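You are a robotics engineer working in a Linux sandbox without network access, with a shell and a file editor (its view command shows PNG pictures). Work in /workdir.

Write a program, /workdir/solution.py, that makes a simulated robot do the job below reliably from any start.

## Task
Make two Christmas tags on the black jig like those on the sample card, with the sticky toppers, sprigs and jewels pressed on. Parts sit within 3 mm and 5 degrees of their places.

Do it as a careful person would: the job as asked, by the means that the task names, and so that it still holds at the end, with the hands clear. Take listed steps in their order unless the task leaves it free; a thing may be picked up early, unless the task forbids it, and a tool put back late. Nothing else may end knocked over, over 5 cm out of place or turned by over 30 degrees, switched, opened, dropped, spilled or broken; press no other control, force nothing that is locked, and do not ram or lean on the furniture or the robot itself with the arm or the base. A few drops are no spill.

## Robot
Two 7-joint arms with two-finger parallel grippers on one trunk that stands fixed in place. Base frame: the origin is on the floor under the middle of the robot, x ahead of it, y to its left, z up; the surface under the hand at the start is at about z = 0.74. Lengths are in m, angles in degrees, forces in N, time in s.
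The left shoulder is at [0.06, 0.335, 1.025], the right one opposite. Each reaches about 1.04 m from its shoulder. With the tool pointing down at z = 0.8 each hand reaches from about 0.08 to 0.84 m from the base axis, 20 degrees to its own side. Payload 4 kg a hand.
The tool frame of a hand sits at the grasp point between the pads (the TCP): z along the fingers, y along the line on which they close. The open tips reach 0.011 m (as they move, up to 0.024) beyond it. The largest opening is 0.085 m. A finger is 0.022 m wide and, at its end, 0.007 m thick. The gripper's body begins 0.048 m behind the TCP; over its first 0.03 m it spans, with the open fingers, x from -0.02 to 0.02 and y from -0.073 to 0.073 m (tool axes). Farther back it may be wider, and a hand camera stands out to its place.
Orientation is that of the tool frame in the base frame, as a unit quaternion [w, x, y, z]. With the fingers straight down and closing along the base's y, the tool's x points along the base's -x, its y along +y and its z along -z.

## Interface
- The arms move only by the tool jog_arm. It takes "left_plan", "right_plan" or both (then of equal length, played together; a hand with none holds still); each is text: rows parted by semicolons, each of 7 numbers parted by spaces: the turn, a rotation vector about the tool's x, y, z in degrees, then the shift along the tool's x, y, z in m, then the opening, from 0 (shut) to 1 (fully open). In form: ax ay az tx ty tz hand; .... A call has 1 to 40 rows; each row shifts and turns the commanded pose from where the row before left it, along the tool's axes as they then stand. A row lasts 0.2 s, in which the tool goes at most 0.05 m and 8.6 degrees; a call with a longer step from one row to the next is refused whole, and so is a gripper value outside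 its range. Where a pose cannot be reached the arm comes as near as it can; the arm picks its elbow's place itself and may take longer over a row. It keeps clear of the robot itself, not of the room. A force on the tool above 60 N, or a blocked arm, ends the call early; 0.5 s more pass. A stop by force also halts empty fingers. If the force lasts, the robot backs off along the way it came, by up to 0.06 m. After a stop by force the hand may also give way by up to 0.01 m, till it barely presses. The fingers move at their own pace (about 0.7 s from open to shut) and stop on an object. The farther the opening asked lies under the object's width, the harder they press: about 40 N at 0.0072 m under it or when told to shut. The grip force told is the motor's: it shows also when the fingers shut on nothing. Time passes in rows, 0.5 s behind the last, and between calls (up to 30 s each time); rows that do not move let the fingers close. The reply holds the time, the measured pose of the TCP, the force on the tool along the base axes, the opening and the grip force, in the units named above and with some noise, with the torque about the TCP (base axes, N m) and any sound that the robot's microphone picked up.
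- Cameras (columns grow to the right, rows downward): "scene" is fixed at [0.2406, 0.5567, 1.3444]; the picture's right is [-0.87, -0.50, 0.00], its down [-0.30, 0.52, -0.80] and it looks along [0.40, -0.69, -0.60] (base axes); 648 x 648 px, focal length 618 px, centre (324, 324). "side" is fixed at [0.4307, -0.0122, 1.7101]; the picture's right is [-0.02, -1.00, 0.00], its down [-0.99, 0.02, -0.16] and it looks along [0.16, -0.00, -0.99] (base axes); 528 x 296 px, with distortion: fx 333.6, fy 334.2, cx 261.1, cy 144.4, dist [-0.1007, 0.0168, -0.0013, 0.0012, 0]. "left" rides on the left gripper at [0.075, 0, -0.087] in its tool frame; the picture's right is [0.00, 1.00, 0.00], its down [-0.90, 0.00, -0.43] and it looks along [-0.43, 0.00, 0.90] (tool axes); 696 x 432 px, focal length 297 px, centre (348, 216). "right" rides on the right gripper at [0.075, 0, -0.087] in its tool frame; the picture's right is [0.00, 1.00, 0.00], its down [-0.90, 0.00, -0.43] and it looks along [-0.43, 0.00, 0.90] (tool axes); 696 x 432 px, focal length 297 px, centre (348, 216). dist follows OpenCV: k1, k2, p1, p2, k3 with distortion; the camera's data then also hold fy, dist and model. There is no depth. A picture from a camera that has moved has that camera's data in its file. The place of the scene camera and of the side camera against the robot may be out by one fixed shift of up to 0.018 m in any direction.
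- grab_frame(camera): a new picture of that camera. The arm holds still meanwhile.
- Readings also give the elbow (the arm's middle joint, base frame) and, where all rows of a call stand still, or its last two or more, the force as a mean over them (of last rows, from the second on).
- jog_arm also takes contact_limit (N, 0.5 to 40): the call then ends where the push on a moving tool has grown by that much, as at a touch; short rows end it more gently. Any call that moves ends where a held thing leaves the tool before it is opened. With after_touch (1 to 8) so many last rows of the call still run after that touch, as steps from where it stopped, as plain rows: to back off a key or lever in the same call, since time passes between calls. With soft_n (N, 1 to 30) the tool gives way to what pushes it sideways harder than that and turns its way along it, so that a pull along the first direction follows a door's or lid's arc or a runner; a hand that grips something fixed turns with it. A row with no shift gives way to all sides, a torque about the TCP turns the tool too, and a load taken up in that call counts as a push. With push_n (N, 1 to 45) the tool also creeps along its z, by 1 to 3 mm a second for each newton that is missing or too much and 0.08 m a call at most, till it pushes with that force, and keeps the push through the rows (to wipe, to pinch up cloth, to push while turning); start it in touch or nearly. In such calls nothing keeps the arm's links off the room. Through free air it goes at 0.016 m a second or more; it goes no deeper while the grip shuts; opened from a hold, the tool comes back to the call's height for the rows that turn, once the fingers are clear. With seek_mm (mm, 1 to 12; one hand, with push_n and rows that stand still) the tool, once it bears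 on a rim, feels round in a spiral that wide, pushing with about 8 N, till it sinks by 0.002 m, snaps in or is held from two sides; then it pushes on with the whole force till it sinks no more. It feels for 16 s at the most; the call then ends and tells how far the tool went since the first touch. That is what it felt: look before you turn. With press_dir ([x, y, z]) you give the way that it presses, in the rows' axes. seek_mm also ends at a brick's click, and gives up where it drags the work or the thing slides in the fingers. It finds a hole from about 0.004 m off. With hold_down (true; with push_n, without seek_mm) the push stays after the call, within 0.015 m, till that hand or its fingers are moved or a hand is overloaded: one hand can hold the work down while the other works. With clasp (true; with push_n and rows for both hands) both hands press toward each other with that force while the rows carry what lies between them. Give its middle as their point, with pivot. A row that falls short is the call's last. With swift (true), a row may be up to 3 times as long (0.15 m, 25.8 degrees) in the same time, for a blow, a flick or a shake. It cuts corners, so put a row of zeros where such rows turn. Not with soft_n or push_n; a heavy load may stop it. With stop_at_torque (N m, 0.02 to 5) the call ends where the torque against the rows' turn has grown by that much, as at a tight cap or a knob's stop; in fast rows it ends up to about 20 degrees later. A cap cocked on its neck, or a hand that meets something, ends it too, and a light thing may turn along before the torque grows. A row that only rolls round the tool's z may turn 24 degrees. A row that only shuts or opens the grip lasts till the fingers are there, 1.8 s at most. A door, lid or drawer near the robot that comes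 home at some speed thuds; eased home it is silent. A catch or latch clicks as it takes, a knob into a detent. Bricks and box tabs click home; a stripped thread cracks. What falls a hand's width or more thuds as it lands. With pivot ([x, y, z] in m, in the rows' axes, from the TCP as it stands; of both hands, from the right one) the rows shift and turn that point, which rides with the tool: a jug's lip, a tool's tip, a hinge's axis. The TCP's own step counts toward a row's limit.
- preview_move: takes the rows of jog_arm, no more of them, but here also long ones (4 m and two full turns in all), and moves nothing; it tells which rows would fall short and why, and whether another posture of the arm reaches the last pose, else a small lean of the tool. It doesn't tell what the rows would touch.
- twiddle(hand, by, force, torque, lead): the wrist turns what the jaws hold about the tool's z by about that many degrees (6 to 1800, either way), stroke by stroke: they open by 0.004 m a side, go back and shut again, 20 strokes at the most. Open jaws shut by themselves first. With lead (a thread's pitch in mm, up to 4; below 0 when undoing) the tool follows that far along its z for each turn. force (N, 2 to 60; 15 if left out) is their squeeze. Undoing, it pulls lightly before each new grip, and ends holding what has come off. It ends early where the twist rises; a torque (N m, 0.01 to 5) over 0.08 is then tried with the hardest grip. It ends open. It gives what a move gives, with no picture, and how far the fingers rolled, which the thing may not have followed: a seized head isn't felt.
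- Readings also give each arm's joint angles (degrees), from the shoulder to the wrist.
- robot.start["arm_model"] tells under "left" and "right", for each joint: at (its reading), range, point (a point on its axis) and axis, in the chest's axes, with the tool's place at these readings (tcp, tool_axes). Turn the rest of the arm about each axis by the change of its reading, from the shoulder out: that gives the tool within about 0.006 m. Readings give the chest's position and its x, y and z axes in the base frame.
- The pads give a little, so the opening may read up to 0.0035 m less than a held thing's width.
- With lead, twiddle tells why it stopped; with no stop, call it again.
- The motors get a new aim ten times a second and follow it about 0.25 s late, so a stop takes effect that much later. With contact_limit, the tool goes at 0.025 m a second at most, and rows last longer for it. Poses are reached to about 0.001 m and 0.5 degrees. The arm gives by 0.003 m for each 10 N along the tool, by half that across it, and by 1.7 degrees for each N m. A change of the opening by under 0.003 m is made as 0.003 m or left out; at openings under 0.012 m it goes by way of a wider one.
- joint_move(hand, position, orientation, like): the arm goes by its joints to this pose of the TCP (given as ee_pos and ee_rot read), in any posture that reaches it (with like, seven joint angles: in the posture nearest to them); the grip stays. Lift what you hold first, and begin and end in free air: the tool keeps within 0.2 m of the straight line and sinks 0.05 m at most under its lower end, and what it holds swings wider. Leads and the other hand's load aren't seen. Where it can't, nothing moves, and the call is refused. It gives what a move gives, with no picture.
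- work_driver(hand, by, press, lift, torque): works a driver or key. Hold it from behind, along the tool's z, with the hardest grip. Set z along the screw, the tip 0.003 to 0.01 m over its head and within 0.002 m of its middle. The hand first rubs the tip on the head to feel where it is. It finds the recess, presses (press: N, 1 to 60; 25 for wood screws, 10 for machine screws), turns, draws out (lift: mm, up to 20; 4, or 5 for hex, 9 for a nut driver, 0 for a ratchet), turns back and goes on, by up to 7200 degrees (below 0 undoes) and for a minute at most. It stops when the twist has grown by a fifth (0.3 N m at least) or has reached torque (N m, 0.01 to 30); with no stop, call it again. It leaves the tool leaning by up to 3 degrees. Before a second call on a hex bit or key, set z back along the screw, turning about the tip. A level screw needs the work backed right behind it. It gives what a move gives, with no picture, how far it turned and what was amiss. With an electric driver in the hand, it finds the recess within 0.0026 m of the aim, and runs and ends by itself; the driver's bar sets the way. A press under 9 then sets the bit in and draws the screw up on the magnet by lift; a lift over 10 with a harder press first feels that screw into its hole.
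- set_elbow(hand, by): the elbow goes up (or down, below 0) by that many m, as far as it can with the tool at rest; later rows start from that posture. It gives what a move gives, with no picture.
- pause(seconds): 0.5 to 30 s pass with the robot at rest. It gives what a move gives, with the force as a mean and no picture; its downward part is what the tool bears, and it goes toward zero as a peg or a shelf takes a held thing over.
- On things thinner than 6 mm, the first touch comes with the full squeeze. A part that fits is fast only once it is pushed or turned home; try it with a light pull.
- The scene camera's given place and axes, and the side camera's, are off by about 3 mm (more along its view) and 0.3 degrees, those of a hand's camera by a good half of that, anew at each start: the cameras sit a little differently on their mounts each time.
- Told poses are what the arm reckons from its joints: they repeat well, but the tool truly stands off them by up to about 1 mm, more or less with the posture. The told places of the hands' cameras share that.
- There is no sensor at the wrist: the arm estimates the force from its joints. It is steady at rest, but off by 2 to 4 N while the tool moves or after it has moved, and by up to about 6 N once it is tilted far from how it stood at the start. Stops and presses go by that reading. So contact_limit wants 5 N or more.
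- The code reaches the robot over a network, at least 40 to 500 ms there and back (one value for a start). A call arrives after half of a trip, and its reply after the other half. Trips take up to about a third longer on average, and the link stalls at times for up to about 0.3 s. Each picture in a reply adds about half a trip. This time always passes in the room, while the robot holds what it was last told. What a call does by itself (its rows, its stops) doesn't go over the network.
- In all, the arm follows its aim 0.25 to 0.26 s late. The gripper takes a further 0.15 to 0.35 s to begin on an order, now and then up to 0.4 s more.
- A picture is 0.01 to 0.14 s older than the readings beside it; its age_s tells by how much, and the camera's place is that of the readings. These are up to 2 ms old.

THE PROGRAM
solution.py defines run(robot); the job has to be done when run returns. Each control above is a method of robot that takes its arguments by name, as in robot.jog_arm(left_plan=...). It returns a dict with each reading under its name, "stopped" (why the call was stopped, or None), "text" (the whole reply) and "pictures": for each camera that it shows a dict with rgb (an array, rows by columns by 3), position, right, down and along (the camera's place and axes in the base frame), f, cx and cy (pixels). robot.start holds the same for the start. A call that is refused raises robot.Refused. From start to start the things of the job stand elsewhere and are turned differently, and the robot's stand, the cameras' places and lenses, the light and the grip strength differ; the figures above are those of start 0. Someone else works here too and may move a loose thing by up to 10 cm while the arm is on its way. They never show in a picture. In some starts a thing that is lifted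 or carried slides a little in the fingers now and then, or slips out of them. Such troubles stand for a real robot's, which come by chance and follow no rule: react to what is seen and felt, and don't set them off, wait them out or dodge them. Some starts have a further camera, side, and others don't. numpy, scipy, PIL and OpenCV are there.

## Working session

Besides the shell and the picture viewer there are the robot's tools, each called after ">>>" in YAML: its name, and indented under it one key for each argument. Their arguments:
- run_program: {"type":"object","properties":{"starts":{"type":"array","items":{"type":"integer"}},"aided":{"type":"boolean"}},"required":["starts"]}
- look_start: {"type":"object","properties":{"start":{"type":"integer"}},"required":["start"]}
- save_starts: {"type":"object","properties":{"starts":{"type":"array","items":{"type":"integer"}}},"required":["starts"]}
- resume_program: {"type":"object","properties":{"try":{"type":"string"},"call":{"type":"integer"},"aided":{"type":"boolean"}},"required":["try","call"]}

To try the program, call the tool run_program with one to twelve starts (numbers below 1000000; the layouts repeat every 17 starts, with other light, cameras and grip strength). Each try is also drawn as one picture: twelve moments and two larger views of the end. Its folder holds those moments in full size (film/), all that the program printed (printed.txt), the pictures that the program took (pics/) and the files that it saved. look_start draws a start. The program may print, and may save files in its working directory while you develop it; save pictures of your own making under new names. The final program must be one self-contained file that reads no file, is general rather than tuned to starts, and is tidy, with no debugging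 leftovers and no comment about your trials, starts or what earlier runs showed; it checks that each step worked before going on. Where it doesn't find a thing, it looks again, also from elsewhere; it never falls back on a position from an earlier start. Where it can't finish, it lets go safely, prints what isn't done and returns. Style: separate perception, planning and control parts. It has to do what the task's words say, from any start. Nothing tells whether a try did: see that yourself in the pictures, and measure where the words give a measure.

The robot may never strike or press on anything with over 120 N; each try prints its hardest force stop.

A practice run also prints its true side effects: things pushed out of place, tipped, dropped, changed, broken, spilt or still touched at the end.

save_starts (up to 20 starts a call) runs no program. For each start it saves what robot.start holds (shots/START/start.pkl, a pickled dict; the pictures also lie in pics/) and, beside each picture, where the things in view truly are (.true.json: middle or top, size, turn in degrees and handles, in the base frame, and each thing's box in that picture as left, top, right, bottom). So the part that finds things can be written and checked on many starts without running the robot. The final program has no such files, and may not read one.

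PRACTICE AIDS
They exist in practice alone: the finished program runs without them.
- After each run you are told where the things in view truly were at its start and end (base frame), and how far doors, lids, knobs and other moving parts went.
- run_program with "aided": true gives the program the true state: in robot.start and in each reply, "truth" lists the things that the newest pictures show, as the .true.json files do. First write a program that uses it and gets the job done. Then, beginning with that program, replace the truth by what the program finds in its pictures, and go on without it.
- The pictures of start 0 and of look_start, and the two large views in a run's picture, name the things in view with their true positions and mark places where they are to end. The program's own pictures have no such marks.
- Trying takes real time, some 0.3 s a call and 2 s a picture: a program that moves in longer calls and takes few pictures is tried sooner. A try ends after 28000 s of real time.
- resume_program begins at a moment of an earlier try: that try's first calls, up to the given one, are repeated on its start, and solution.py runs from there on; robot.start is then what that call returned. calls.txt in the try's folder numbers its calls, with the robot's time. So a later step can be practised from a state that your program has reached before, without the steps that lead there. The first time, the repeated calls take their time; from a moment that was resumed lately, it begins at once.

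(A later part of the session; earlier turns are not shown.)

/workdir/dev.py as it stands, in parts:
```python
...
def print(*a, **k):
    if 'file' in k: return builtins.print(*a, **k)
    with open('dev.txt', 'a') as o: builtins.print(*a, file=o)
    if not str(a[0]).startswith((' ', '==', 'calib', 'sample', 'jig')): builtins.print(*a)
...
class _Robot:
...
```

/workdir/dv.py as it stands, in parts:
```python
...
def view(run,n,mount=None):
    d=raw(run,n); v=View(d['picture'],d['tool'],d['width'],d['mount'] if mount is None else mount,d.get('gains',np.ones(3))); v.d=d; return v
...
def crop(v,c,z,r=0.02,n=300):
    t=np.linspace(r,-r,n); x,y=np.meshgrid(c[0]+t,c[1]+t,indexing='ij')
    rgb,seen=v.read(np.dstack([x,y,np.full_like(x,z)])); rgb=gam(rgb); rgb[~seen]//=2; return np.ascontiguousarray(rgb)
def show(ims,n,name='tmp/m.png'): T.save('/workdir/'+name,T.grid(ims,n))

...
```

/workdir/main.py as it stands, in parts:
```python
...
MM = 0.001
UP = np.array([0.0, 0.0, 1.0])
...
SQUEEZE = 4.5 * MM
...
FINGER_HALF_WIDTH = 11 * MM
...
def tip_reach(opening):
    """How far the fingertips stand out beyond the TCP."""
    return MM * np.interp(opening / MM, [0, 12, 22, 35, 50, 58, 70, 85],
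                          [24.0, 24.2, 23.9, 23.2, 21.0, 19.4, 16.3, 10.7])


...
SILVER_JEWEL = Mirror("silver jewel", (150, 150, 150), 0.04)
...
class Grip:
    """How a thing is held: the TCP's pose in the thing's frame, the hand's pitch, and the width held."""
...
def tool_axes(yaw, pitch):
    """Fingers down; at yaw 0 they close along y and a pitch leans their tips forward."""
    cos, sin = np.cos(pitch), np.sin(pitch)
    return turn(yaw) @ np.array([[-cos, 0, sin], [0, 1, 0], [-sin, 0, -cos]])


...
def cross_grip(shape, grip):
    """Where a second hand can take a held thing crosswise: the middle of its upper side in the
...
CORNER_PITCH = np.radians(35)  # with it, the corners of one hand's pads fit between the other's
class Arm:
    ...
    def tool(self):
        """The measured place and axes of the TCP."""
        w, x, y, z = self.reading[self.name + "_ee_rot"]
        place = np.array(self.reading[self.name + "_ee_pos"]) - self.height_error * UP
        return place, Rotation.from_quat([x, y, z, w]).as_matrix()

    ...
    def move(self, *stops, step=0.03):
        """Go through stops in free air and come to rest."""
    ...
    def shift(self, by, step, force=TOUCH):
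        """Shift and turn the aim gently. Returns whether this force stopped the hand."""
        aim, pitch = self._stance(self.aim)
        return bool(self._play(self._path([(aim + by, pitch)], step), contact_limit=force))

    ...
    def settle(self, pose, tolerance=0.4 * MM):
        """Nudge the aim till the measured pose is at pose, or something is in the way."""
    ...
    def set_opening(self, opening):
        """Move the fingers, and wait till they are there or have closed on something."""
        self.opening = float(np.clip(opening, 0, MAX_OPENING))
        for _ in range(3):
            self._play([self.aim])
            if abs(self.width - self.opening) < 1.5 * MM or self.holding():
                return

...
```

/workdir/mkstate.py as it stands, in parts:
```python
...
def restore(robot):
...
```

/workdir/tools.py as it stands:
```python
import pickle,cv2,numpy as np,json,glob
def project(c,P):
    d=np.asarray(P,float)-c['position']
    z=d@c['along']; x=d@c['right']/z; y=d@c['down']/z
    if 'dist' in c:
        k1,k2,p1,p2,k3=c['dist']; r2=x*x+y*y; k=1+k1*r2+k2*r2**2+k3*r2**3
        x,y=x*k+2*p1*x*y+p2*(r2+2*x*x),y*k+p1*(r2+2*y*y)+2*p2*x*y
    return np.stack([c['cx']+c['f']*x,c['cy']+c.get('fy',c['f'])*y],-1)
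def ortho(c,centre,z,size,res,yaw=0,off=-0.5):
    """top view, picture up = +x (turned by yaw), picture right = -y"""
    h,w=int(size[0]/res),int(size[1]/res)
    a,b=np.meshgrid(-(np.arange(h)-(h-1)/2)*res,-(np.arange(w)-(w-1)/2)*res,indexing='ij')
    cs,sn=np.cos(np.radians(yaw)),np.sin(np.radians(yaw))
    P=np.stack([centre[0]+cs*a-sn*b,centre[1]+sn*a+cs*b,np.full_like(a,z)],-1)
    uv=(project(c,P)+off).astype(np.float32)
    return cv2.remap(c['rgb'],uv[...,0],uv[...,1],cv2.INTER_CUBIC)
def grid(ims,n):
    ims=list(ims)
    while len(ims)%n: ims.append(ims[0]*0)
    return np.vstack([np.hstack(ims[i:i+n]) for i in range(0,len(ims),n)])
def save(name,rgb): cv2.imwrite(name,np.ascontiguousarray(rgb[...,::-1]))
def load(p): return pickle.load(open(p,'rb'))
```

>>> run_program:
  starts: [27,30]
  aided: true

```text
start 27: the program ran to its end; ended at 1925 s after 840 calls; force stops 0; side effects: none; picture: runs/071_start27/film.png
truly, at the start (base frame, m): thick rainbow tag middle [0.739, 0.29, 0.763], turned -90.0 degrees; white joy topper middle [0.589, 0.258, 0.765], turned -90.0 degrees; fir sprig middle [0.774, 0.218, 0.765], turned -90.0 degrees; berry sprig middle [0.719, 0.217, 0.765], turned -90.0 degrees; silver jewel middle [0.664, 0.217, 0.765], turned -90.0 degrees; thick burgundy tag middle [0.713, -0.172, 0.763], turned -99.0 degrees; gold joy topper middle [0.57, -0.117, 0.765], turned -99.0 degrees; gold jewel middle [0.759, -0.105, 0.765], turned -99.0 degrees; gold jewel middle [0.705, -0.097, 0.765], turned -99.0 degrees; gold jewel middle [0.65, -0.088, 0.765], turned -99.0 degrees; red album page middle [0.559, 0.43, 0.757], turned -90.0 degrees; gold album cover middle [0.645, 0.43, 0.757], turned -90.0 degrees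; page rest middle [0.645, 0.43, 0.748], turned -90.0 degrees; type holder middle [0.605, -0.43, 0.748], turned -90.0 degrees; rainbow trimmings board middle [0.674, 0.257, 0.751], turned -90.0 degrees; blue album page middle [0.731, 0.43, 0.757], turned -90.0 degrees
truly, at the end (base frame, m): thick rainbow tag middle [0.574, 0.118, 0.757], turned -90.0 degrees; white joy topper middle [0.589, 0.258, 0.765], turned -90.0 degrees; fir sprig middle [0.774, 0.218, 0.765], turned -90.0 degrees; berry sprig middle [0.719, 0.218, 0.765], turned -90.0 degrees; silver jewel middle [0.544, 0.101, 0.761], turned -131.0 degrees; thick burgundy tag middle [0.575, 0.031, 0.757], turned -90.0 degrees; gold joy topper middle [0.57, -0.117, 0.765], turned -99.0 degrees; gold jewel middle [0.533, 0.037, 0.761], turned 42.0 degrees; gold jewel middle [0.545, 0.015, 0.761], turned -30.0 degrees; gold jewel middle [0.605, 0.047, 0.761], turned 32.0 degrees; red album page middle [0.559, 0.43, 0.757], turned -90.0 degrees; letter r block middle [0.545, -0.305, 0.752], turned -88.0 degrees; letter s block middle [0.545, -0.24, 0.752], turned -85.0 degrees; type holder middle [0.605, -0.43, 0.748], turned -90.0 degrees; red wedge middle [0.625, -0.305, 0.75], turned -90.0 degrees; gold album cover middle [0.645, 0.43, 0.757], turned -90.0 degrees
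DROP gold jewel 4/10 d 70 z 740 tilt 0
DROP gold jewel 2/8 d 73 z 740 tilt 180
gold j:it had to be set straight first
DROP gold jewel 2/16 d 57 z 754 tilt 0
DROP gold jewel 4/15 d 50 z 740 tilt 180
gold j:it had to be set straight first
gold j:it had to be set straight first
DROP gold jewel 6/12 d 57 z 740 tilt 180
gold j:it slipped from the fingers
DROP gold jewel 4/9 d 53 z 740 tilt 0
DROP silver jewel 3/11 d 51 z 740 tilt 180
silver:it slipped from the fingers
silver:the other hand could not take it
silver:the other hand could not take it
DROP silver jewel 0/16 d 40 z 740 tilt 0
Both tags are made.
END t 1925.0 cpu 255 call 840
RESULT burgun 0, gold j 2, gold j 3, gold j 1, rainbo 0, silver 1

start 30: the program ran to its end; ended at 1780 s after 924 calls; force stops 0; side effects: none; picture: runs/071_start30/film.png
truly, at the start (base frame, m): thick rainbow tag middle [0.748, 0.144, 0.763], turned -92.0 degrees; white joy topper middle [0.597, 0.115, 0.765], turned -92.0 degrees; fir sprig middle [0.781, 0.071, 0.765], turned -92.0 degrees; berry sprig middle [0.726, 0.072, 0.765], turned -92.0 degrees; silver jewel middle [0.671, 0.073, 0.765], turned -92.0 degrees; thick burgundy tag middle [0.707, -0.312, 0.763], turned -92.0 degrees; gold joy topper middle [0.558, -0.274, 0.765], turned -92.0 degrees; gold jewel middle [0.744, -0.241, 0.765], turned -92.0 degrees; gold jewel middle [0.689, -0.239, 0.765], turned -92.0 degrees; gold jewel middle [0.634, -0.237, 0.765], turned -92.0 degrees; red album page middle [0.659, 0.28, 0.757], turned -90.0 degrees; burgundy trimmings board middle [0.643, -0.277, 0.751], turned -92.0 degrees; rainbow trimmings board middle [0.682, 0.113, 0.751], turned -92.0 degrees; letter s block middle [0.645, -0.39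, 0.752], turned -85.0 degrees; gold album cover middle [0.745, 0.28, 0.757], turned -90.0 degrees; page rest middle [0.745, 0.28, 0.748], turned -90.0 degrees
truly, at the end (base frame, m): thick rainbow tag middle [0.674, -0.032, 0.757], turned -90.0 degrees; white joy topper middle [0.597, 0.115, 0.765], turned -92.0 degrees; fir sprig middle [0.781, 0.071, 0.765], turned -92.0 degrees; berry sprig middle [0.726, 0.071, 0.765], turned -92.0 degrees; silver jewel middle [0.673, 0.082, 0.761], turned -93.0 degrees; thick burgundy tag middle [0.675, -0.118, 0.757], turned -90.0 degrees; gold joy topper middle [0.558, -0.276, 0.765], turned -92.0 degrees; gold jewel middle [0.635, -0.112, 0.761], turned 128.0 degrees; gold jewel middle [0.707, -0.104, 0.761], turned -92.0 degrees; gold jewel middle [0.648, -0.134, 0.761], turned 76.0 degrees; letter s block middle [0.645, -0.39, 0.752], turned -85.0 degrees; letter r block middle [0.645, -0.455, 0.752], turned -88.0 degrees; burgundy trimmings board middle [0.643, -0.279, 0.751], turned -92.0 degrees; red album page middle [0.659, 0.28, 0.757], turned -90.0 degrees; letter x block middle [0.725, -0.39, 0.752], turned -93.0 degrees; red wedge middle [0.725, -0.455, 0.75], turned -90.0 degrees
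DROP gold jewel 4/10 d 66 z 740 tilt 0
DROP gold jewel 2/13 d 44 z 740 tilt 0
gold j:the fingers met something on the w
DROP gold jewel 6/11 d 50 z 748 tilt 180
gold j:it slipped from the fingers
gold j:the other hand could not take it
gold j:it had to be set straight first
DROP gold jewel 2/9 d 35 z 740 tilt 0
DROP gold jewel 1/7 d 42 z 740 tilt 180
gold j:it had to be set straight first
DROP gold jewel 4/10 d 40 z 740 tilt 180
gold j:the other hand could not take it
gold j:it had to be set straight first
DROP silver jewel 0/9 d 52 z 762 tilt 0
DROP silver jewel 0/9 d 55 z 762 tilt 0
silver:it slipped from the fingers
silver:it was not found within reach
silver:it was not found within reach
END t 1780.2 cpu 303 call 924
RESULT burgun 0, gold j 2, gold j 1, gold j 3, rainbo 0, silver 8 LOST
```

```bash
cd /workdir && grep -v "track\|^board\|held\|tri \|inspect" runs/071_start27/dev.txt | awk '/DROP gold jewel 4\/15/,0' | cut -c1-170 | head -90
```

```text
DROP gold jewel 4/15 d 50 z 740 tilt 180
   lies [0.669, -0.059, 0.743] hand (630.6 -26.8 800.9 -0.3)
== gold jewel on the burgundy tag LAY 1 (534.5 37.5 758.0 0.2) t 642.8 cpu 72 call 294
      locate v77 Jewel (668.6 -59.0 744.6 0.0) tilt 0 0 q 1.00 1.00 1.00 side False TRUE 669 -59 z740 yaw 140 tilt 180
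      locate v77 JewelBack (669.3 -58.9 737.2 0.0) tilt 0 0 q 1.00 0.65 1.00 side True TRUE 669 -59 z740 yaw 140 tilt 180
   examine v78 (656.1 -56.5 762.0 -8.8) -> Rescue (669.3 -58.9 740.0 0.0) grip (1.1 6.6 24.2 -100.0) pitch 0 clear 0.0 w 11.9 gap 3.5 
      touch (to 758.2) (670.9 -52.4 764.5 -99.7) [1.3, -0.2, 3.3]
   grasp True call 320 want 11.9 got 12.2 force 15.3 at (670.2 -52.2 764.6 -99.7)
   seized clear 0.4 pitch 0
      touch (to 758.2) (425.1 81.0 764.6 -99.2) [-0.6, 1.0, 3.6]
gold j:it had to be set straight first
== gold jewel on the burgundy tag LAY 2 (534.1 37.7 758.0 0.0) t 721.4 cpu 79 call 328
      locate v86 Jewel (424.3 74.4 740.7 0.0) tilt 0 0 q 0.85 0.47 1.00 side False TRUE 424 74 z740 yaw 140 tilt 180
      locate v86 JewelBack (424.3 74.2 737.3 0.0) tilt 0 0 q 0.91 0.49 1.00 side True TRUE 424 74 z740 yaw 140 tilt 180
   examine v87 (415.0 74.2 762.0 -8.8) -> Rescue (424.3 74.2 740.0 0.0) grip (0.0 0.0 24.2 0.0) pitch 0 clear -0.0 w 11.8 gap 3.5 FLIP
      touch (to 758.2) (424.0 73.8 764.6 0.0) [-0.9, 0.3, 2.5]
   grasp True call 355 want 11.8 got 11.8 force 16.1 at (424.0 73.8 764.8 0.0)
   seized clear 0.6 pitch 0
   grasp True call 363 want 11.9 got 11.8 force 16.7 at (450.4 42.1 985.8 89.6)
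      touch (to 760.1) (425.6 73.7 766.2 -0.1) [-0.1, -1.7, 3.2]
gold j:it had to be set straight first
== gold jewel on the burgundy tag LAY 3 (534.3 37.7 758.0 0.0) t 838.1 cpu 87 call 373
      locate v95 Jewel (433.5 75.0 740.0 0.0) tilt 0 0 q 1.00 1.00 1.00 side True TRUE 432 74 z740 yaw 132 tilt 0
   examine v96 (421.8 75.5 762.0 -8.8) -> Transfer (433.5 75.0 740.0 0.0) grip (0.0 0.0 25.3 0.0) pitch 0 clear 1.1 w 11.8 gap 3.5 
      touch (to 759.3) (434.0 74.5 764.5 -0.2) [2.7, 0.6, 3.4]
   grasp True call 403 want 11.8 got 11.8 force 15.2 at (433.2 74.9 765.6 0.3)
   seized clear 1.0 pitch 0
      touch (to 780.2) (533.5 37.3 783.4 0.0) [1.1, 1.6, 1.4]
== gold jewel on the burgundy tag LAY 0 (545.8 14.2 758.0 -0.1) t 927.6 cpu 95 call 417
   approach v102 (705.1 -97.3 762.0 -8.8) -> (704.7 -98.3 762.0 -8.8) grip (0.0 -0.0 25.3 9.0) pitch 0 spin 0 off 0.0 gap 3.5 TRUE 704 -97 z762 yaw -9 tilt 0
   grasp True call 430 want 11.9 got 12.2 force 17.1 at (704.7 -97.6 787.1 0.0)
   seized clear 0.9 pitch 0
DROP gold jewel 6/12 d 57 z 740 tilt 180
   lies [0.61, -0.028, 0.743] hand (562.0 2.9 800.7 7.6)
== gold jewel on the burgundy tag LAY 1 (545.8 14.2 758.0 -0.1) t 962.7 cpu 102 call 436
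      locate v110 Jewel (611.0 -28.2 742.9 0.0) tilt 0 0 q 1.00 1.00 1.00 side False TRUE 610 -28 z740 yaw 195 tilt 180
      locate v110 JewelBack (610.7 -28.0 737.3 0.0) tilt 0 0 q 1.00 1.00 1.00 side True TRUE 610 -28 z740 yaw 195 tilt 180
   examine v111 (596.1 -24.1 762.0 -8.8) -> Rescue (610.7 -28.0 740.0 0.0) grip (-0.1 -1.3 24.2 -90.0) pitch 0 clear 0.0 w 11.9 gap 3.5 FLIP
      touch (to 758.2) (609.9 -29.3 764.4 -89.8) [0.5, 1.3, 2.4]
   grasp True call 462 want 11.9 got 11.8 force 15.7 at (609.9 -29.0 764.5 -89.8)
   seized clear 0.3 pitch 0
   grasp True call 469 want 11.8 got 11.8 force 15.9 at (452.1 43.0 985.1 90.0)
gold j:it slipped from the fingers
== gold jewel on the burgundy tag LAY 2 (546.6 14.6 758.0 -0.1) t 1060.3 cpu 110 call 475
      locate v119 Jewel (446.8 45.5 736.8 0.0) tilt 0 0 q 1.00 1.00 1.00 side True TRUE 446 46 z740 yaw 71 tilt 0
   examine v120 (438.7 54.4 762.0 -8.8) -> Transfer (446.8 45.5 740.0 0.0) grip (0.0 -0.0 25.3 18.0) pitch 0 clear 1.1 w 11.9 gap 3.5 
      touch (to 759.3) (447.2 45.0 764.3 17.8) [-0.7, 0.2, 3.2]
   grasp True call 505 want 11.9 got 12.2 force 15.5 at (446.5 45.2 765.6 17.9)
   seized clear 1.1 pitch 0
DROP gold jewel 4/9 d 53 z 740 tilt 0
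   lies [0.495, 0.029, 0.743] hand (545.8 14.1 801.1 17.9)
== gold jewel on the burgundy tag LAY 1 (546.3 14.6 758.0 -0.2) t 1137.0 cpu 118 call 511
      locate v128 Jewel (494.9 28.3 737.8 0.0) tilt 0 0 q 1.00 1.00 1.00 side True TRUE 495 29 z740 yaw 60 tilt 0
   examine v129 (493.5 28.4 762.0 -8.8) -> Transfer (494.9 28.3 740.0 0.0) grip (-2.0 -0.3 25.3 9.0) pitch 0 clear 1.1 w 11.9 gap 2.1 
      touch (to 759.3) (493.2 28.0 764.5 9.4) [1.2, -1.3, 1.1]
   grasp True call 542 want 11.9 got 12.2 force 16.8 at (493.4 28.2 765.7 8.8)
   seized clear 1.1 pitch 0
      touch (to 777.3) (545.4 13.8 783.5 8.9) [0.1, 1.4, 0.9]
== silver jewel on the rainbow tag LAY 0 (543.7 99.1 758.0 -0.1) t 1224.4 cpu 126 call 560
   approach v135 (663.9 216.1 762.0 -0.4) -> (664.0 216.2 762.0 -0.4) grip (0.0 -0.0 25.3 9.0) pitch 0 spin 0 off 0.0 gap 3.5 TRUE 664 217 z762 yaw 0 tilt 0
   grasp True call 573 want 11.9 got 12.2 force 16.7 at (663.6 216.5 786.9 8.3)
   seized clear 0.7 pitch 0
DROP silver jewel 3/11 d 51 z 740 tilt 180
   lies [0.618, 0.176, 0.743] hand (583.2 139.3 800.7 8.3)
== silver jewel on the rainbow tag LAY 1 (543.7 99.1 758.0 -0.1) t 1260.1 cpu 133 call 579
      locate v143 Mirror (618.5 174.6 742.9 0.0) tilt 0 0 q 1.00 1.00 1.00 side False TRUE 618 176 z740 yaw 160 tilt 180
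      locate v143 MirrorBack (618.5 174.7 739.5 0.0) tilt 0 0 q 1.00 1.00 1.00 side True TRUE 618 176 z740 yaw 160 tilt 180
   examine v144 (607.1 170.7 762.0 -0.4) -> Rescue (618.5 174.7 740.0 0.0) grip (-0.1 2.7 24.2 90.0) pitch 0 clear 0.0 w 11.9 gap 3.5 FLIP
      touch (to 758.2) (618.3 176.4 764.1 90.4) [0.2, 0.9, 1.4]
   grasp True call 605 want 11.9 got 11.8 force 15.5 at (619.1 177.7 764.5 90.3)
   seized clear 0.3 pitch 0
   grasp True call 614 want 11.8 got 11.8 force 16.0 at (452.9 -40.8 987.8 -90.1)
silver:it slipped from the fingers
== silver jewel on the rainbow tag LAY 2 (543.7 99.3 758.0 -0.0) t 1361.8 cpu 140 call 620
      locate v152 Mirror (442.7 33.7 742.9 0.0) tilt 0 0 q 0.59 1.00 1.00 side False TRUE 443 35 z740 yaw 162 tilt 180
      locate v152 MirrorBack (442.8 33.7 739.6 0.0) tilt 0 0 q 0.61 1.00 1.00 side True TRUE 443 35 z740 yaw 162 tilt 180
   examine v153 (433.6 34.6 762.0 -0.4) -> Rescue (442.8 33.7 740.0 0.0) grip (0.0 0.0 24.2 0.0) pitch 0 clear -0.0 w 11.7 gap 3.5 FLIP
      touch (to 758.2) (443.3 33.4 764.0 0.1) [0.1, -0.6, 1.7]
   grasp True call 648 want 11.7 got 11.8 force 16.1 at (443.3 33.4 764.2 0.1)
   seized clear 0.0 pitch 0
   grasp False call 661 want 11.9 got 20.5 force 3.1 at (449.8 -40.3 987.5 -89.9)
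silver:the other hand could not take it
== silver jewel on the rainbow tag LAY 3 (543.9 99.4 758.0 0.0) t 1478.0 cpu 148 call 666
      locate v161 Mirror (494.7 92.9 742.5 0.0) tilt 0 0 q 0.88 1.00 1.00 side False TRUE 494 94 z740 yaw 178 tilt 180
      locate v161 MirrorBack (494.7 92.9 739.3 0.0) tilt 0 0 q 0.74 1.00 1.00 side True TRUE 494 94 z740 yaw 178 tilt 180
   examine v162 (480.5 89.6 762.0 -0.4) -> Rescue (494.7 92.9 740.0 0.0) grip (0.0 0.0 24.2 0.0) pitch 0 clear -0.0 w 11.8 gap 3.5 FLIP
      touch (to 758.2) (494.5 93.2 764.2 -0.2) [0.9, 0.6, 1.1]
   grasp True call 694 want 11.8 got 12.2 force 19.5 at (494.5 93.0 764.3 -0.2)
   seized clear 0.1 pitch 0
   grasp False call 703 want 11.9 got 22.0 force 5.6 at (451.2 -40.3 985.3 -90.1)
```

```bash
cd /workdir && grep -v "track\|^board\|held\|tri \|inspect" runs/071_start30/dev.txt | awk '/DROP silver/,0' | cut -c1-170 | head -50
```

```text
DROP silver jewel 0/9 d 52 z 762 tilt 0
   lies [0.673, 0.071, 0.765] hand (659.3 20.4 799.7 7.8)
== silver jewel on the rainbow tag LAY 1 (643.5 -50.1 758.0 -0.1) t 1359.5 cpu 168 call 708
      locate v173 Mirror (672.6 70.4 762.0 0.0) tilt 0 0 q 1.00 1.00 1.00 side True TRUE 673 71 z762 yaw -13 tilt 0
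   examine v174 (672.6 70.8 762.0 -1.7) -> Transfer (672.6 70.4 762.0 0.0) grip (0.0 -0.0 25.3 9.0) pitch 0 clear 1.1 w 11.9 gap 3.5 
   grasp True call 734 want 11.9 got 12.0 force 16.5 at (672.6 70.8 788.0 9.2)
   seized clear 1.8 pitch 0
DROP silver jewel 0/9 d 55 z 762 tilt 0
   lies [0.671, 0.073, 0.765] hand (661.1 19.2 802.6 9.2)
== silver jewel on the rainbow tag LAY 1 (643.7 -49.6 758.0 -0.1) t 1410.0 cpu 176 call 740
      locate v182 Mirror (670.8 72.5 762.5 0.0) tilt 0 0 q 1.00 1.00 1.00 side True TRUE 671 73 z762 yaw -5 tilt 0
   examine v183 (670.7 72.7 762.0 -1.7) -> Transfer (670.8 72.5 762.0 0.0) grip (0.0 -0.0 25.3 9.0) pitch 0 clear 1.1 w 11.9 gap 3.5 
   grasp True call 768 want 11.9 got 11.5 force 18.6 at (670.9 72.9 787.3 8.9)
   seized clear 1.1 pitch 0
silver:it slipped from the fingers
== silver jewel on the rainbow tag LAY 2 (643.6 -49.9 758.0 -0.1) t 1460.9 cpu 184 call 771
      locate v191 Mirror (723.5 -6.2 754.9 0.0) tilt 0 0 q 0.21 0.16 0.14 side True TRUE 673 82 z754 yaw -3 tilt 53
      locate v191 MirrorBack (737.2 9.3 739.3 0.0) tilt 0 0 q 0.03 0.03 0.04 side False TRUE 673 82 z754 yaw -3 tilt 53
   examine v191 (722.5 11.5 762.0 -1.7) -> None
      locate v195 Mirror (727.9 -10.1 756.2 0.0) tilt 0 0 q 0.30 0.13 0.07 side True TRUE 673 82 z754 yaw -3 tilt 53
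      locate v195 MirrorBack (737.0 8.7 741.3 0.0) tilt 0 0 q 0.01 0.05 0.04 side False TRUE 673 82 z754 yaw -3 tilt 53
   examine v195 (734.0 6.4 751.0 -1.7) -> None
      locate v199 Mirror (672.6 80.9 759.0 0.0) tilt 0 0 q 0.33 0.16 0.27 side False TRUE 673 82 z754 yaw -3 tilt 53
      locate v199 MirrorBack (672.4 81.0 756.5 0.0) tilt 0 0 q 0.05 0.11 0.09 side False TRUE 673 82 z754 yaw -3 tilt 53
   examine v199 (669.8 83.6 740.0 -1.7) -> None
      locate v202 Mirror (578.0 133.6 762.7 0.0) tilt 0 0 q 0.39 0.35 0.19 side True TRUE 673 82 z754 yaw -3 tilt 53
      locate v202 MirrorBack (578.1 133.6 759.3 0.0) tilt 0 0 q 0.11 0.12 0.05 side False TRUE 673 82 z754 yaw -3 tilt 53
   examine v202 (586.1 109.9 762.0 -1.7) -> None
      locate v206 Mirror (577.8 133.7 762.2 0.0) tilt 0 0 q 0.47 0.43 0.18 side True TRUE 673 82 z754 yaw -3 tilt 53
      locate v206 MirrorBack (577.8 133.6 758.7 0.0) tilt 0 0 q 0.13 0.12 0.04 side False TRUE 673 82 z754 yaw -3 tilt 53
   examine v206 (598.1 124.9 740.0 -1.7) -> None
      locate v212 Mirror (672.5 80.9 760.0 0.0) tilt 0 0 q 0.27 0.04 0.40 side False TRUE 673 82 z754 yaw -3 tilt 53
      locate v212 MirrorBack (672.5 80.9 756.7 0.0) tilt 0 0 q 0.06 0.07 0.05 side True TRUE 673 82 z754 yaw -3 tilt 53
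   examine v212 (679.3 87.1 740.0 -1.7) -> None
silver:it was not found within reach
== silver jewel on the rainbow tag LAY 5 (643.3 -49.9 758.0 -0.1) t 1620.7 cpu 245 call 847
      locate v220 Mirror (723.5 -6.0 753.1 0.0) tilt 0 0 q 0.18 0.14 0.07 side True TRUE 673 82 z754 yaw -3 tilt 53
      locate v220 MirrorBack (737.3 9.2 739.5 0.0) tilt 0 0 q 0.02 0.05 0.05 side False TRUE 673 82 z754 yaw -3 tilt 53
   examine v220 (722.0 11.4 762.0 -1.7) -> None
      locate v224 Mirror (727.6 -9.8 755.8 0.0) tilt 0 0 q 0.17 0.39 0.05 side True TRUE 673 82 z754 yaw -3 tilt 53
      locate v224 MirrorBack (735.8 9.7 741.0 0.0) tilt 0 0 q 0.02 0.05 0.04 side False TRUE 673 82 z754 yaw -3 tilt 53
   examine v224 (729.3 2.2 762.0 -1.7) -> None
      locate v228 Mirror (674.7 80.3 755.3 0.0) tilt 0 0 q 0.44 0.12 0.38 side True TRUE 673 82 z754 yaw -3 tilt 53
      locate v228 MirrorBack (672.1 81.0 757.3 0.0) tilt 0 0 q 0.03 0.04 0.07 side False TRUE 673 82 z754 yaw -3 tilt 53
   examine v228 (669.3 81.7 740.0 -1.7) -> None
      locate v231 Mirror (577.6 133.8 762.2 0.0) tilt 0 0 q 0.39 0.37 0.21 side True TRUE 673 82 z754 yaw -3 tilt 53
      locate v231 MirrorBack (587.0 110.1 759.1 0.0) tilt 0 0 q 0.18 0.17 0.04 side False TRUE 673 82 z754 yaw -3 tilt 53
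   examine v231 (586.1 109.5 762.0 -1.7) -> None
      locate v235 Mirror (586.9 109.9 761.5 0.0) tilt 0 0 q 0.61 0.52 0.52 side True TRUE 673 82 z754 yaw -3 tilt 53
      locate v235 MirrorBack (577.7 133.6 758.6 0.0) tilt 0 0 q 0.15 0.12 0.08 side False TRUE 673 82 z754 yaw -3 tilt 53
```

```bash
cd /workdir && awk '$1>=356 && $1<=366 || $1>=463 && $1<=473 || $1>=606 && $1<=618 || $1>=649 && $1<=664|| $1>=695 && $1<=706' runs/071_start27/log.txt | cut -c1-190; cat > tmp/c6.py <<'EOF'
from dv import *
ims=[]
for n in (197,198,199,210,211,212):
    v=view('071_start30',n); p=np.array([.673,.082,.758]); ims.append(crop(v,p,.76,.02,220))
show(ims,6)
EOF
./py tmp/c6.py
```

```text
356 789.7 right 16 - [0.4, -0.0, -215.4] [0.4237, 0.0732, 0.98] F [0.0, 1.2, 1.2] w 0.0118 18.8 
357 794.0 right 17 - [-37.2, -33.5, -42.9] [0.4502, 0.0002, 0.98] F [-2.7, -0.1, 2.0] w 0.0118 19.0 
358 797.4 right 13 - [0.0, 0.0, 0.0] [0.4503, -0.0001, 0.9801] F [-1.2, -0.5, 2.8] w 0.0118 18.8 
359 801.8 left 18 - [213.3, -146.4, 153.9] [0.4493, 0.0558, 0.9869] F [1.7, 0.3, -1.0] w 0.0182 0.1 
360 802.9 left 1 G [0.5, -0.8, 1.5] [0.4501, 0.0543, 0.9869] F [0.7, -0.1, -0.7] w 0.0182 0.2 
361 803.9 left 1 G [-0.3, 0.0, 0.2] [0.4503, 0.0544, 0.9868] F [0.6, 0.5, -1.6] w 0.0182 0.1 
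362 807.5 left 14 G [7.5, -0.0, 10.7] [0.4502, 0.0419, 0.9858] F [2.0, 1.7, -1.4] w 0.0186 0.1 
363 809.7 left 1 - [0.0, 0.0, 0.0] [0.4504, 0.0421, 0.986] F [-0.1, 3.3, 1.0] w 0.0118 16.7 
364 811.5 right 1 - [0.0, 0.0, 0.0] [0.4497, -0.0005, 0.9798] F [-1.9, -1.6, 1.6] w 0.016 0.3 
365 813.9 left 8 - [-35.2, 0.9, -51.6] [0.4499, 0.1044, 0.9872] F [1.4, -0.6, -0.2] w 0.0118 18.9 
366 817.4 right 13 - [0.0, 0.0, 0.0] [0.4503, 0.0001, 0.9802] F [-0.8, -0.7, 2.4] w 0.0156 0.0 
463 1028.6 right 16 - [-0.6, 0.0, -215.6] [0.61, -0.0287, 0.9793] F [-0.5, 2.1, -0.1] w 0.0118 18.4 
464 1032.0 right 13 - [20.1, -159.9, 17.5] [0.45, 0.0001, 0.98] F [0.8, -0.5, 1.6] w 0.0118 18.6 
465 1035.5 right 13 - [0.0, 0.0, 0.0] [0.4508, 0.0004, 0.9795] F [-1.1, -0.7, 1.5] w 0.0118 18.6 
466 1039.9 left 18 - [212.0, -147.8, 154.4] [0.4527, 0.0567, 0.9855] F [1.9, 1.1, -0.8] w 0.0186 0.0 
467 1041.2 left 2 G [1.2, 0.8, 1.8] [0.4519, 0.0548, 0.9851] F [1.2, 0.2, -0.8] w 0.0186 0.0 
468 1044.8 left 14 G [7.5, 0.0, 10.7] [0.4512, 0.0423, 0.9852] F [-0.4, 2.9, -0.2] w 0.0186 1.1 
469 1046.7 left 1 - [0.0, 0.0, 0.0] [0.4521, 0.043, 0.9853] F [-1.2, 3.6, 2.2] w 0.0118 15.9 
470 1048.1 right 1 - [0.0, 0.0, 0.0] [0.4501, -0.0001, 0.9797] F [-0.6, -2.5, 1.5] w 0.016 0.1 
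471 1050.5 left 8 - [-36.2, -0.8, -51.8] [0.4525, 0.105, 0.9847] F [0.7, 0.4, -0.2] w 0.0118 17.7 
472 1053.9 right 13 - [0.0, 0.0, 0.0] [0.45, 0.0006, 0.9796] F [-1.2, -2.1, 1.5] w 0.0156 0.0 
473 1057.6 right 14 - [-168.7, -171.0, -245.5] [0.4197, -0.3798, 0.9991] F [0.2, 1.4, 0.2] w 0.0156 0.0 
606 1325.8 left 16 - [0.0, 0.0, -215.9] [0.619, 0.1776, 0.9808] F [0.2, -0.2, 0.0] w 0.0118 18.6 
607 1329.5 left 14 - [118.4, 169.0, 105.1] [0.4503, 0.0014, 0.9803] F [2.6, 0.8, 0.5] w 0.0118 19.1 
608 1333.0 left 13 - [0.0, 0.0, 0.0] [0.4502, 0.0016, 0.9805] F [2.5, 0.6, 1.1] w 0.0118 18.9 
609 1337.4 right 18 - [213.6, 149.8, 153.6] [0.4535, -0.0543, 0.9856] F [-0.7, -0.2, 1.3] w 0.0182 0.1 
610 1338.4 right 1 G [1.7, -0.3, 1.0] [0.453, -0.0533, 0.9868] F [-0.8, 0.1, 1.4] w 0.0182 0.0 
611 1339.5 right 1 G [0.1, 0.1, 0.6] [0.4538, -0.0522, 0.9867] F [-1.2, -0.3, 1.4] w 0.0182 0.0 
612 1340.5 right 1 G [-0.3, -0.4, -0.1] [0.4536, -0.0524, 0.9867] F [-1.1, 0.1, 1.3] w 0.0182 0.0 
613 1343.9 right 13 G [7.5, -0.1, 10.6] [0.4534, -0.0403, 0.987] F [-2.5, -2.9, 1.6] w 0.0182 0.4 
614 1345.2 right 1 - [0.0, 0.0, 0.0] [0.4529, -0.0408, 0.9873] F [-3.4, -2.8, 2.7] w 0.0118 16.0 
615 1346.6 left 1 - [0.0, 0.0, 0.0] [0.4501, 0.0019, 0.9798] F [1.9, 0.9, 0.0] w 0.016 0.6 
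616 1349.1 right 8 - [-36.4, 0.9, -51.5] [0.4539, -0.1031, 0.9871] F [-0.8, -0.3, 2.4] w 0.0118 19.3 
617 1353.3 left 13 - [0.0, 0.0, 0.0] [0.4495, 0.0006, 0.9804] F [1.5, 1.4, 0.0] w 0.0156 0.1 
618 1356.9 left 14 - [-168.7, 171.0, -245.5] [0.4197, 0.3811, 0.9995] F [0.5, -0.5, 1.3] w 0.0156 0.1 
649 1434.6 left 16 - [1.3, -0.0, -216.0] [0.4416, 0.0341, 0.9807] F [1.3, 0.3, 0.7] w 0.0118 18.8 
650 1438.8 left 17 - [7.0, -26.3, 13.6] [0.449, 0.0002, 0.9798] F [1.8, 1.4, -0.3] w 0.0118 18.5 
651 1442.3 left 13 - [0.0, 0.0, 0.0] [0.4487, 0.0007, 0.9805] F [2.2, 0.6, 0.9] w 0.0118 19.2 
652 1446.7 right 18 - [214.6, 146.2, 154.1] [0.4481, -0.0544, 0.9854] F [-0.5, -3.6, 1.2] w 0.0186 0.0 
653 1447.8 right 1 G [1.4, 1.2, 0.6] [0.4485, -0.0538, 0.9864] F [-0.8, -3.2, 0.7] w 0.0186 0.1 
654 1448.8 right 1 G [0.1, 0.6, 0.5] [0.4501, -0.0535, 0.9863] F [-1.1, -2.1, 1.0] w 0.0186 0.0 
655 1449.8 right 1 G [0.1, -0.6, 0.3] [0.4491, -0.0531, 0.9852] F [-0.7, -2.0, 1.2] w 0.0186 0.1 
656 1450.8 right 1 G [0.5, 0.1, -0.4] [0.4494, -0.0533, 0.9865] F [-0.6, -1.7, 0.8] w 0.0186 0.0 
657 1454.3 right 13 G [7.5, -0.0, 10.6] [0.4498, -0.0405, 0.9867] F [-0.8, -3.5, 2.6] w 0.0186 0.2 
658 1460.1 right 1 - [0.0, 0.0, 0.0] [0.4498, -0.0407, 0.9868] F [0.4, -4.4, 2.2] w 0.0171 29.1 
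659 1461.8 right 1 - [0.0, 0.0, 0.0] [0.4498, -0.0403, 0.987] F [0.8, -1.9, 1.3] w 0.0205 2.8 
660 1462.9 right 1 - [0.0, 0.0, 0.0] [0.4498, -0.0403, 0.987] F [1.3, -1.8, 1.1] w 0.0205 3.4 
661 1463.9 right 1 - [0.0, 0.0, 0.0] [0.4498, -0.0403, 0.987] F [1.2, -1.7, 1.2] w 0.0205 3.1 
662 1466.3 right 8 - [-37.1, -1.3, -50.9] [0.4481, -0.1031, 0.9865] F [0.1, 0.2, 1.1] w 0.0186 0.1 
663 1469.8 left 13 - [0.0, 0.0, 0.0] [0.4488, 0.0008, 0.9803] F [1.5, -0.3, 0.6] w 0.0118 18.9 
664 1472.8 right 11 - [-186.3, -128.9, -133.7] [0.4198, -0.3805, 0.9999] F [0.0, 1.0, 0.6] w 0.0186 0.0 
695 1546.3 left 16 - [0.4, 0.0, -215.8] [0.4947, 0.0931, 0.9805] F [0.5, 0.1, -0.9] w 0.0122 19.6 
696 1550.5 left 17 - [53.1, -35.4, 57.8] [0.4505, 0.0006, 0.9807] F [2.4, 0.0, 0.4] w 0.0122 19.1 
697 1554.0 left 13 - [0.0, 0.0, 0.0] [0.4507, 0.0005, 0.9807] F [1.0, 1.0, -0.9] w 0.0122 19.0 
698 1558.4 right 18 - [213.8, 147.2, 154.0] [0.4498, -0.0551, 0.986] F [-1.8, -1.0, 3.1] w 0.0186 0.0 
699 1559.5 right 1 G [0.9, 0.8, 1.4] [0.4504, -0.0541, 0.986] F [-1.6, -1.3, 2.5] w 0.0186 0.0 
700 1560.5 right 1 G [0.2, 0.2, 0.4] [0.451, -0.0533, 0.9858] F [-1.5, -0.8, 2.5] w 0.0186 0.0 
701 1564.1 right 14 G [7.5, -0.0, 10.7] [0.4511, -0.0408, 0.9853] F [-0.6, -3.5, 0.7] w 0.0201 2.2 
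702 1570.0 right 1 - [0.0, 0.0, 0.0] [0.4509, -0.041, 0.9855] F [1.3, -3.5, 0.3] w 0.0175 32.2 
703 1571.7 right 1 - [0.0, 0.0, 0.0] [0.4512, -0.0403, 0.9848] F [0.6, -1.1, 0.4] w 0.022 5.6 
704 1574.2 right 8 - [-36.2, -1.0, -51.8] [0.4499, -0.1033, 0.9854] F [-1.4, 0.9, 1.2] w 0.0194 0.1 
705 1577.7 left 13 - [0.0, 0.0, 0.0] [0.4504, 0.0005, 0.9807] F [2.6, 1.0, 0.0] w 0.0122 19.1 
706 1579.3 right 11 - [-185.5, -130.0, -133.6] [0.4389, -0.208, 0.9901] F [0.2, -0.5, 0.6] w 0.0194 0.0 stopped in row 4 (left hand): the held thing left the tool; the commanded pose is now 
```

View /workdir/tmp/m.png

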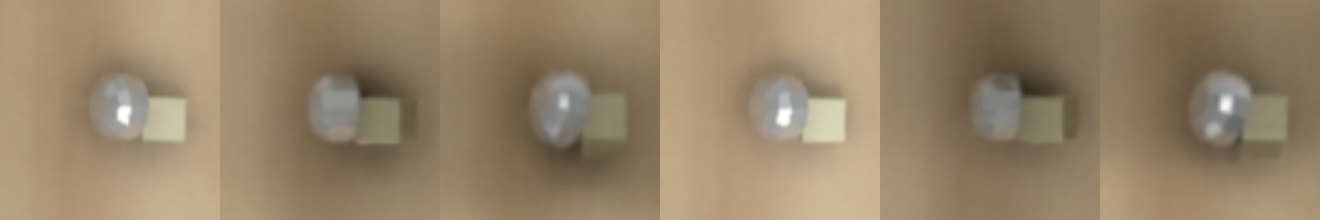

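```bash
cd /workdir && cat tmp/x43.py; echo ------; cat tmp/xlib.py | head -40; awk '$1>=640 && $1<=649' runs/071_start27/log.txt | cut -c1-150; sed -n '645,652p' runs/071_start27/calls.txt | cut -c1-120
```

```text
def run(robot):
    robot = LogRobot(robot); robot.start.update(robot.pause(seconds=0.5)); job = restore(robot)
    arm = job.arm(-1); pose = np.array([.425, .075, TABLE, np.radians(-32)])
    for name, press, under, pitch in [('pitch%d' % p, f, u, p) for p, f, u in ((10, .3, 2), (10, .3, 4.5), (10, 5, 4.5), (20, .3, 2), (20, 5, 2), (20, 5, 4.5), (20, 10, 4.5), (5, 5, 4.5), (35, 5, 4.5), (35, .3, 2))]:
        arm.travel(np.r_[pose[:2], TABLE + .06, pose[3]], .065)
        t = near(truth(robot, arm), 'thick burg', pose); pose = np.r_[t['centre'][:2], TABLE, np.radians(t['yaw'] + 90)]
        pose = track(BURGUNDY_TAG, arm.look(), pose)[0]
        p = np.radians(pitch); arm.opening = .061
        arm.move((pose + [0, 0, tip_drop(.061, p) + .005, 0], p)); arm.settle(pose + [0, 0, tip_drop(.061, p) + .004, 0])
        arm.feel_down(TABLE); z0 = arm.pose[2]; f0 = arm.upward_force
        ext = (tip_reach(.0575) - tip_reach(.061))
        if press < 0: arm.glide([0, 0, .003, 0]); arm.settle(np.r_[pose[:2], z0 + ext - press * MM, pose[3]], .2 * MM)
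        else: arm.glide([0, 0, ext + (press - 1) * -.0006, 0])
        z1 = arm.pose[2]
        arm.set_opening(.058 - under * MM); arm._play([arm.aim] * 4)
        s = '%s %s under %s: z touch %.1f before %.1f after %.1f F %.1f w %.1f grip %.1f' % (name, press, under, (z0 - TABLE) * 1e3, (z1 - TABLE) * 1e3, (arm.pose[2] - TABLE) * 1e3, arm.upward_force - f0, arm.width * 1e3, arm.reading['right_grip_force'])
        arm.glide([0, 0, .012, 0]); arm._play([arm.aim] * 3)
        print(s, '| lifted w %.1f grip %.1f' % (arm.width * 1e3, arm.reading['right_grip_force']), ft(near(truth(robot, arm), 'thick burg', pose)))
        if arm.holding(): arm.feel_down(TABLE)
        arm.set_opening(.066)
------

def _f(p): return '(%.1f %.1f %.1f %.1f)' % (*(np.array(p[:3]) * 1e3), np.degrees(wrap(p[3])))
def mkarm(robot, side, h=0.0):
    robot.start.update(robot.pause(seconds=0.5)) if isinstance(robot.start, dict) else None
    arm = Arm(robot, side); arm.set_height(h); return arm
def truth(robot, arm):
    return robot.grab_frame(camera=arm.name)['truth']
def near(ts, name, p):
    c = [t for t in ts if name in t['name']]
    return min(c, key=lambda t: apart(t['centre'], p)) if c else None
def ft(t): return t and '%d %d z%d-%d t%d' % (*(np.array(t['centre'][:2] + t['foot_top_z']) * 1e3).round(), t['tilt'])
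def go(arm, p, tol=.0006):
    for i in range(4):
        a = arm._stance(arm.aim)[0]; e = p - arm.pose; e[3] = wrap(e[3])
        if abs(e[:3]).max() < tol: break
        arm._play(arm._path([(a + e, 0)] * 2, .004))
class LogRobot:
    def __init__(s, r): s._r = r; s.start = r.start; s.Refused = r.Refused; s.n = 0
    def __getattr__(s, k):
        f = getattr(s._r, k)
        def g(**a):
            r = f(**a); s.n += 1
            h = 'left' if 'left_plan' in a else 'right'
            if k == 'jog_arm':
                rows = a[h + '_plan'].split(';'); tot = np.array([[float(x) for x in row.split()] for row in rows]).sum(0)[3:6] * 1e3
                with open('log.txt', 'a') as o: print(s.n, r['clock'], h, len(rows), [x for x in a if 'plan' not in x], tot.round(1).tolist(), r[h + '_ee_pos'], 'F', r[h + '_wrist_force'], 'w', r[h + '_grip_width'], r[h + '_grip_force'], (r['stopped'] or '')[:90], [v for kk, v in r.items() if 'reach' in kk or 'sound' in kk or 'hear' in kk], file=o)
            return r
        return g
640 1405.6 left 2 - [0.0, 0.0, -10.0] [0.4322, 0.0346, 0.8246] F [1.4, 0.3, -1.0] w 0.0847 0.0 
641 1408.8 left 12 - [-169.4, 223.5, -135.0] [0.5948, 0.2636, 0.9589] F [1.1, 0.0, 0.5] w 0.0847 0.0 
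644 1419.1 left 13 - [161.8, -223.7, 153.8] [0.4409, 0.0343, 0.8053] F [0.4, 0.3, 1.3] w 0.0186 0.0 
645 1420.8 left 4 G [0.0, 0.0, 14.9] [0.4409, 0.034, 0.7911] F [0.6, 0.0, 0.7] w 0.0186 0.1 
646 1421.8 left 1 G [-1.9, -0.3, 0.0] [0.443, 0.0333, 0.7912] F [0.5, -0.4, 1.2] w 0.0186 0.2 
647 1428.9 left 33 G [0.0, 0.0, 32.8] [0.4433, 0.0334, 0.7642] F [0.1, -0.6, 1.7] w 0.0186 0.3 stopped in row 31 (left hand): the force on the tool ch
648 1430.5 left 1 - [0.0, 0.0, 0.0] [0.4433, 0.0334, 0.7644] F [0.4, -1.2, 0.5] w 0.0118 16.1 
649 1434.6 left 16 - [1.3, -0.0, -216.0] [0.4416, 0.0341, 0.9807] F [1.3, 0.3, 0.7] w 0.0118 18.8 
645 1420.8 s jog_arm
646 1421.8 s jog_arm
647 1428.9 s jog_arm
648 1430.5 s jog_arm
649 1434.6 s jog_arm
650 1438.8 s jog_arm
651 1442.3 s jog_arm
652 1446.7 s jog_arm
```

```bash
cd /workdir && cat > tmp/x50.py <<'EOF'

def run(robot):
    robot = _Robot(robot); robot.start.update(robot.pause(seconds=0.5)); job = restore(robot)
    giver, self = job.arms[1], job.arms[-1]
    giver.opening = .0118 - SQUEEZE
    spot, width = cross_grip(SILVER_JEWEL.back, Grip(np.array([0, 0, .0242, 0]), 0, .0118))
    yaw, pitch, back = self.side * np.pi / 2, CORNER_PITCH - np.pi / 2, np.array([0, self.side, 0, 0])
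    first = True
    for depth, dz, gap in [(0, 1.2, 3.5), (1.5, 1.2, 3.5), (0, 0, 3.5), (1.5, 0, 3.5), (0, 2.5, 3.5), (1.5, 2.5, 3.5), (3, 2.5, 3.5), (3, 0, 3.5), (3, 1.2, 2.2), (3, 1.2, 3.5), (-1.5, 1.2, 3.5)]:
        corner = giver.tool[0] + giver.tool[1] @ spot + dz * MM * UP
        tcp = np.r_[corner - tool_axes(yaw, pitch) @ [FINGER_HALF_WIDTH, 0, tip_reach(width)], yaw]
        self.opening = width + 2 * gap * MM
        self.move(*([(tcp + 0.06 * back, pitch)] if first else []), (tcp + 12 * MM * back, pitch), step=0.02); first = False
        self.settle(tcp + 10 * MM * back)
        f0 = np.array(self.reading['right_wrist_force']); g0 = giver.tool[0]
        st = self.shift(-(10 + depth) * MM * back, 1 * MM)
        f1 = np.array(self.reading['right_wrist_force']) - f0; e = (self.pose - tcp)[:3] * 1e3; w1 = self.width
        self.set_opening(width - SQUEEZE)
        giver.reading = self.reading
        t = [t for t in robot.grab_frame(camera='right')['truth'] if 'silver' in t['name']]
        print('depth', depth, 'dz', dz, 'gap', gap, 'stop', st, 'F', f1.round(1), 'err', e.round(1), 'w %.1f -> %.1f %s' % (w1 * 1e3, self.width * 1e3, self.reading['right_grip_force']), 'giver w %.1f' % (giver.width * 1e3), ((giver.tool[0] - g0) * 1e3).round(1), t and t[0]['centre'])
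        self.set_opening(width + 7 * MM)
EOF
(cat main.py dev.py; ./py mkstate.py 071_start27; cat tmp/x50.py) > solution.py; ./py -c "import solution"
```

```text
(no output)
```

>>> resume_program:
  try: "071_start27"
  call: 651
  aided: true

```text
start 27: the program crashed; ended at 1568 s after 71 calls; force stops 0; side effects: joy stone s is still touched; picture: runs/072_start27/film.png
truly, at the start (base frame, m): thick rainbow tag middle [0.739, 0.29, 0.763], turned -90.0 degrees; white joy topper middle [0.589, 0.258, 0.765], turned -90.0 degrees; fir sprig middle [0.774, 0.218, 0.765], turned -90.0 degrees; berry sprig middle [0.719, 0.217, 0.765], turned -90.0 degrees; silver jewel middle [0.664, 0.217, 0.765], turned -90.0 degrees; thick burgundy tag middle [0.713, -0.172, 0.763], turned -99.0 degrees; gold joy topper middle [0.57, -0.117, 0.765], turned -99.0 degrees; gold jewel middle [0.759, -0.105, 0.765], turned -99.0 degrees; gold jewel middle [0.705, -0.097, 0.765], turned -99.0 degrees; gold jewel middle [0.65, -0.088, 0.765], turned -99.0 degrees; red album page middle [0.559, 0.43, 0.757], turned -90.0 degrees; gold album cover middle [0.645, 0.43, 0.757], turned -90.0 degrees; page rest middle [0.645, 0.43, 0.748], turned -90.0 degrees; type holder middle [0.605, -0.43, 0.748], turned -90.0 degrees; rainbow trimmings board middle [0.674, 0.257, 0.751], turned -90.0 degrees; blue album page middle [0.731, 0.43, 0.757], turned -90.0 degrees
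truly, at the end (base frame, m): thick rainbow tag middle [0.575, 0.118, 0.757], turned -90.0 degrees; white joy topper middle [0.589, 0.258, 0.765], turned -90.0 degrees; fir sprig middle [0.774, 0.218, 0.765], turned -90.0 degrees; berry sprig middle [0.719, 0.218, 0.765], turned -90.0 degrees; silver jewel middle [0.45, -0.021, 0.98], turned 179.0 degrees; thick burgundy tag middle [0.575, 0.031, 0.757], turned -90.0 degrees; gold joy topper middle [0.57, -0.117, 0.765], turned -99.0 degrees; gold jewel middle [0.533, 0.037, 0.761], turned 42.0 degrees; gold jewel middle [0.545, 0.015, 0.761], turned -30.0 degrees; gold jewel middle [0.605, 0.047, 0.761], turned 32.0 degrees; letter s block middle [0.545, -0.24, 0.752], turned -85.0 degrees; burgundy trimmings board middle [0.654, -0.13, 0.751], turned -99.0 degrees; letter x block middle [0.625, -0.24, 0.752], turned -93.0 degrees; letter r block middle [0.545, -0.305, 0.752], turned -88.0 degrees; sample card middle [0.735, 0.075, 0.745], turned -90.0 degrees; red wedge middle [0.625, -0.305, 0.75], turned -90.0 degrees
depth 0 dz 1.2 gap 3.5 stop False F [ 1.2 -0.5  0.2] err [ 0.4 -0.9 -0. ] w 18.6 -> 11.8 15.4 giver w 11.8 [-0.2 -0.1  0. ] [0.449, -0.021, 0.981]
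depth 1.5 dz 1.2 gap 3.5 stop False F [ 2.7 -2.1  0.2] err [-0.1  1.8  0.3] w 18.6 -> 16.7 26.9 giver w 11.8 [-0.3  0.4 -0.3] [0.449, -0.02, 0.981]
depth 0 dz 0 gap 3.5 stop False F [-1.  -1.7 -0.1] err [ 0.3 -0.3 -0.5] w 19.8 -> 16.7 29.2 giver w 11.8 [ 0.4 -0.6 -0.3] [0.449, -0.021, 0.98]
depth 1.5 dz 0 gap 3.5 stop False F [ 0.5 -2.9 -0.2] err [0.3 1.4 0.4] w 19.8 -> 17.1 30.9 giver w 11.8 [-0.3  0.4  0. ] [0.449, -0.02, 0.98]
depth 0 dz 2.5 gap 3.5 stop False F [-0.6 -2.1 -1.5] err [-0.4 -0.5  0.3] w 18.6 -> 11.8 16.1 giver w 11.8 [-0.5 -0.5 -0.1] [0.449, -0.021, 0.98]
depth 1.5 dz 2.5 gap 3.5 stop False F [-2.3 -2.1 -1.1] err [0.4 1.5 0.4] w 18.6 -> 11.8 16.1 giver w 11.8 [0.4 0.8 0.2] [0.449, -0.02, 0.98]
depth 3 dz 2.5 gap 3.5 stop False F [ 1.1 -3.8 -1.3] err [ 0.8  1.9 -0.3] w 18.6 -> 17.1 28.7 giver w 11.8 [ 0.6  0.3 -0.1] [0.449, -0.02, 0.98]
depth 3 dz 0 gap 3.5 stop False F [ 0.7 -4.2  0.2] err [0.6 1.6 0.1] w 20.9 -> 17.9 28.7 giver w 11.8 [ 0.3  0.2 -0.2] [0.45, -0.02, 0.98]
Traceback (most recent call last):
  File "solution.py", line 2234, in run
    self.move(*([(tcp + 0.06 * back, pitch)] if first else []), (tcp + 12 * MM * back, pitch), step=0.02); first = False
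    ~~~~~~~~~^^^^^^^^^^^^^^^^^^^^^^^^^^^^^^^^^^^^^^^^^^^^^^^^^^^^^^^^^^^^^^^^^^^^^^^^^^^^^^^^^^^^^^^^^^^^
  File "solution.py", line 1315, in move
    raise Trouble(f"the {self.name} arm did not get there ({stopped or 'it fell short'})")
<run_path>.Trouble: the right arm did not get there (it fell short)
```

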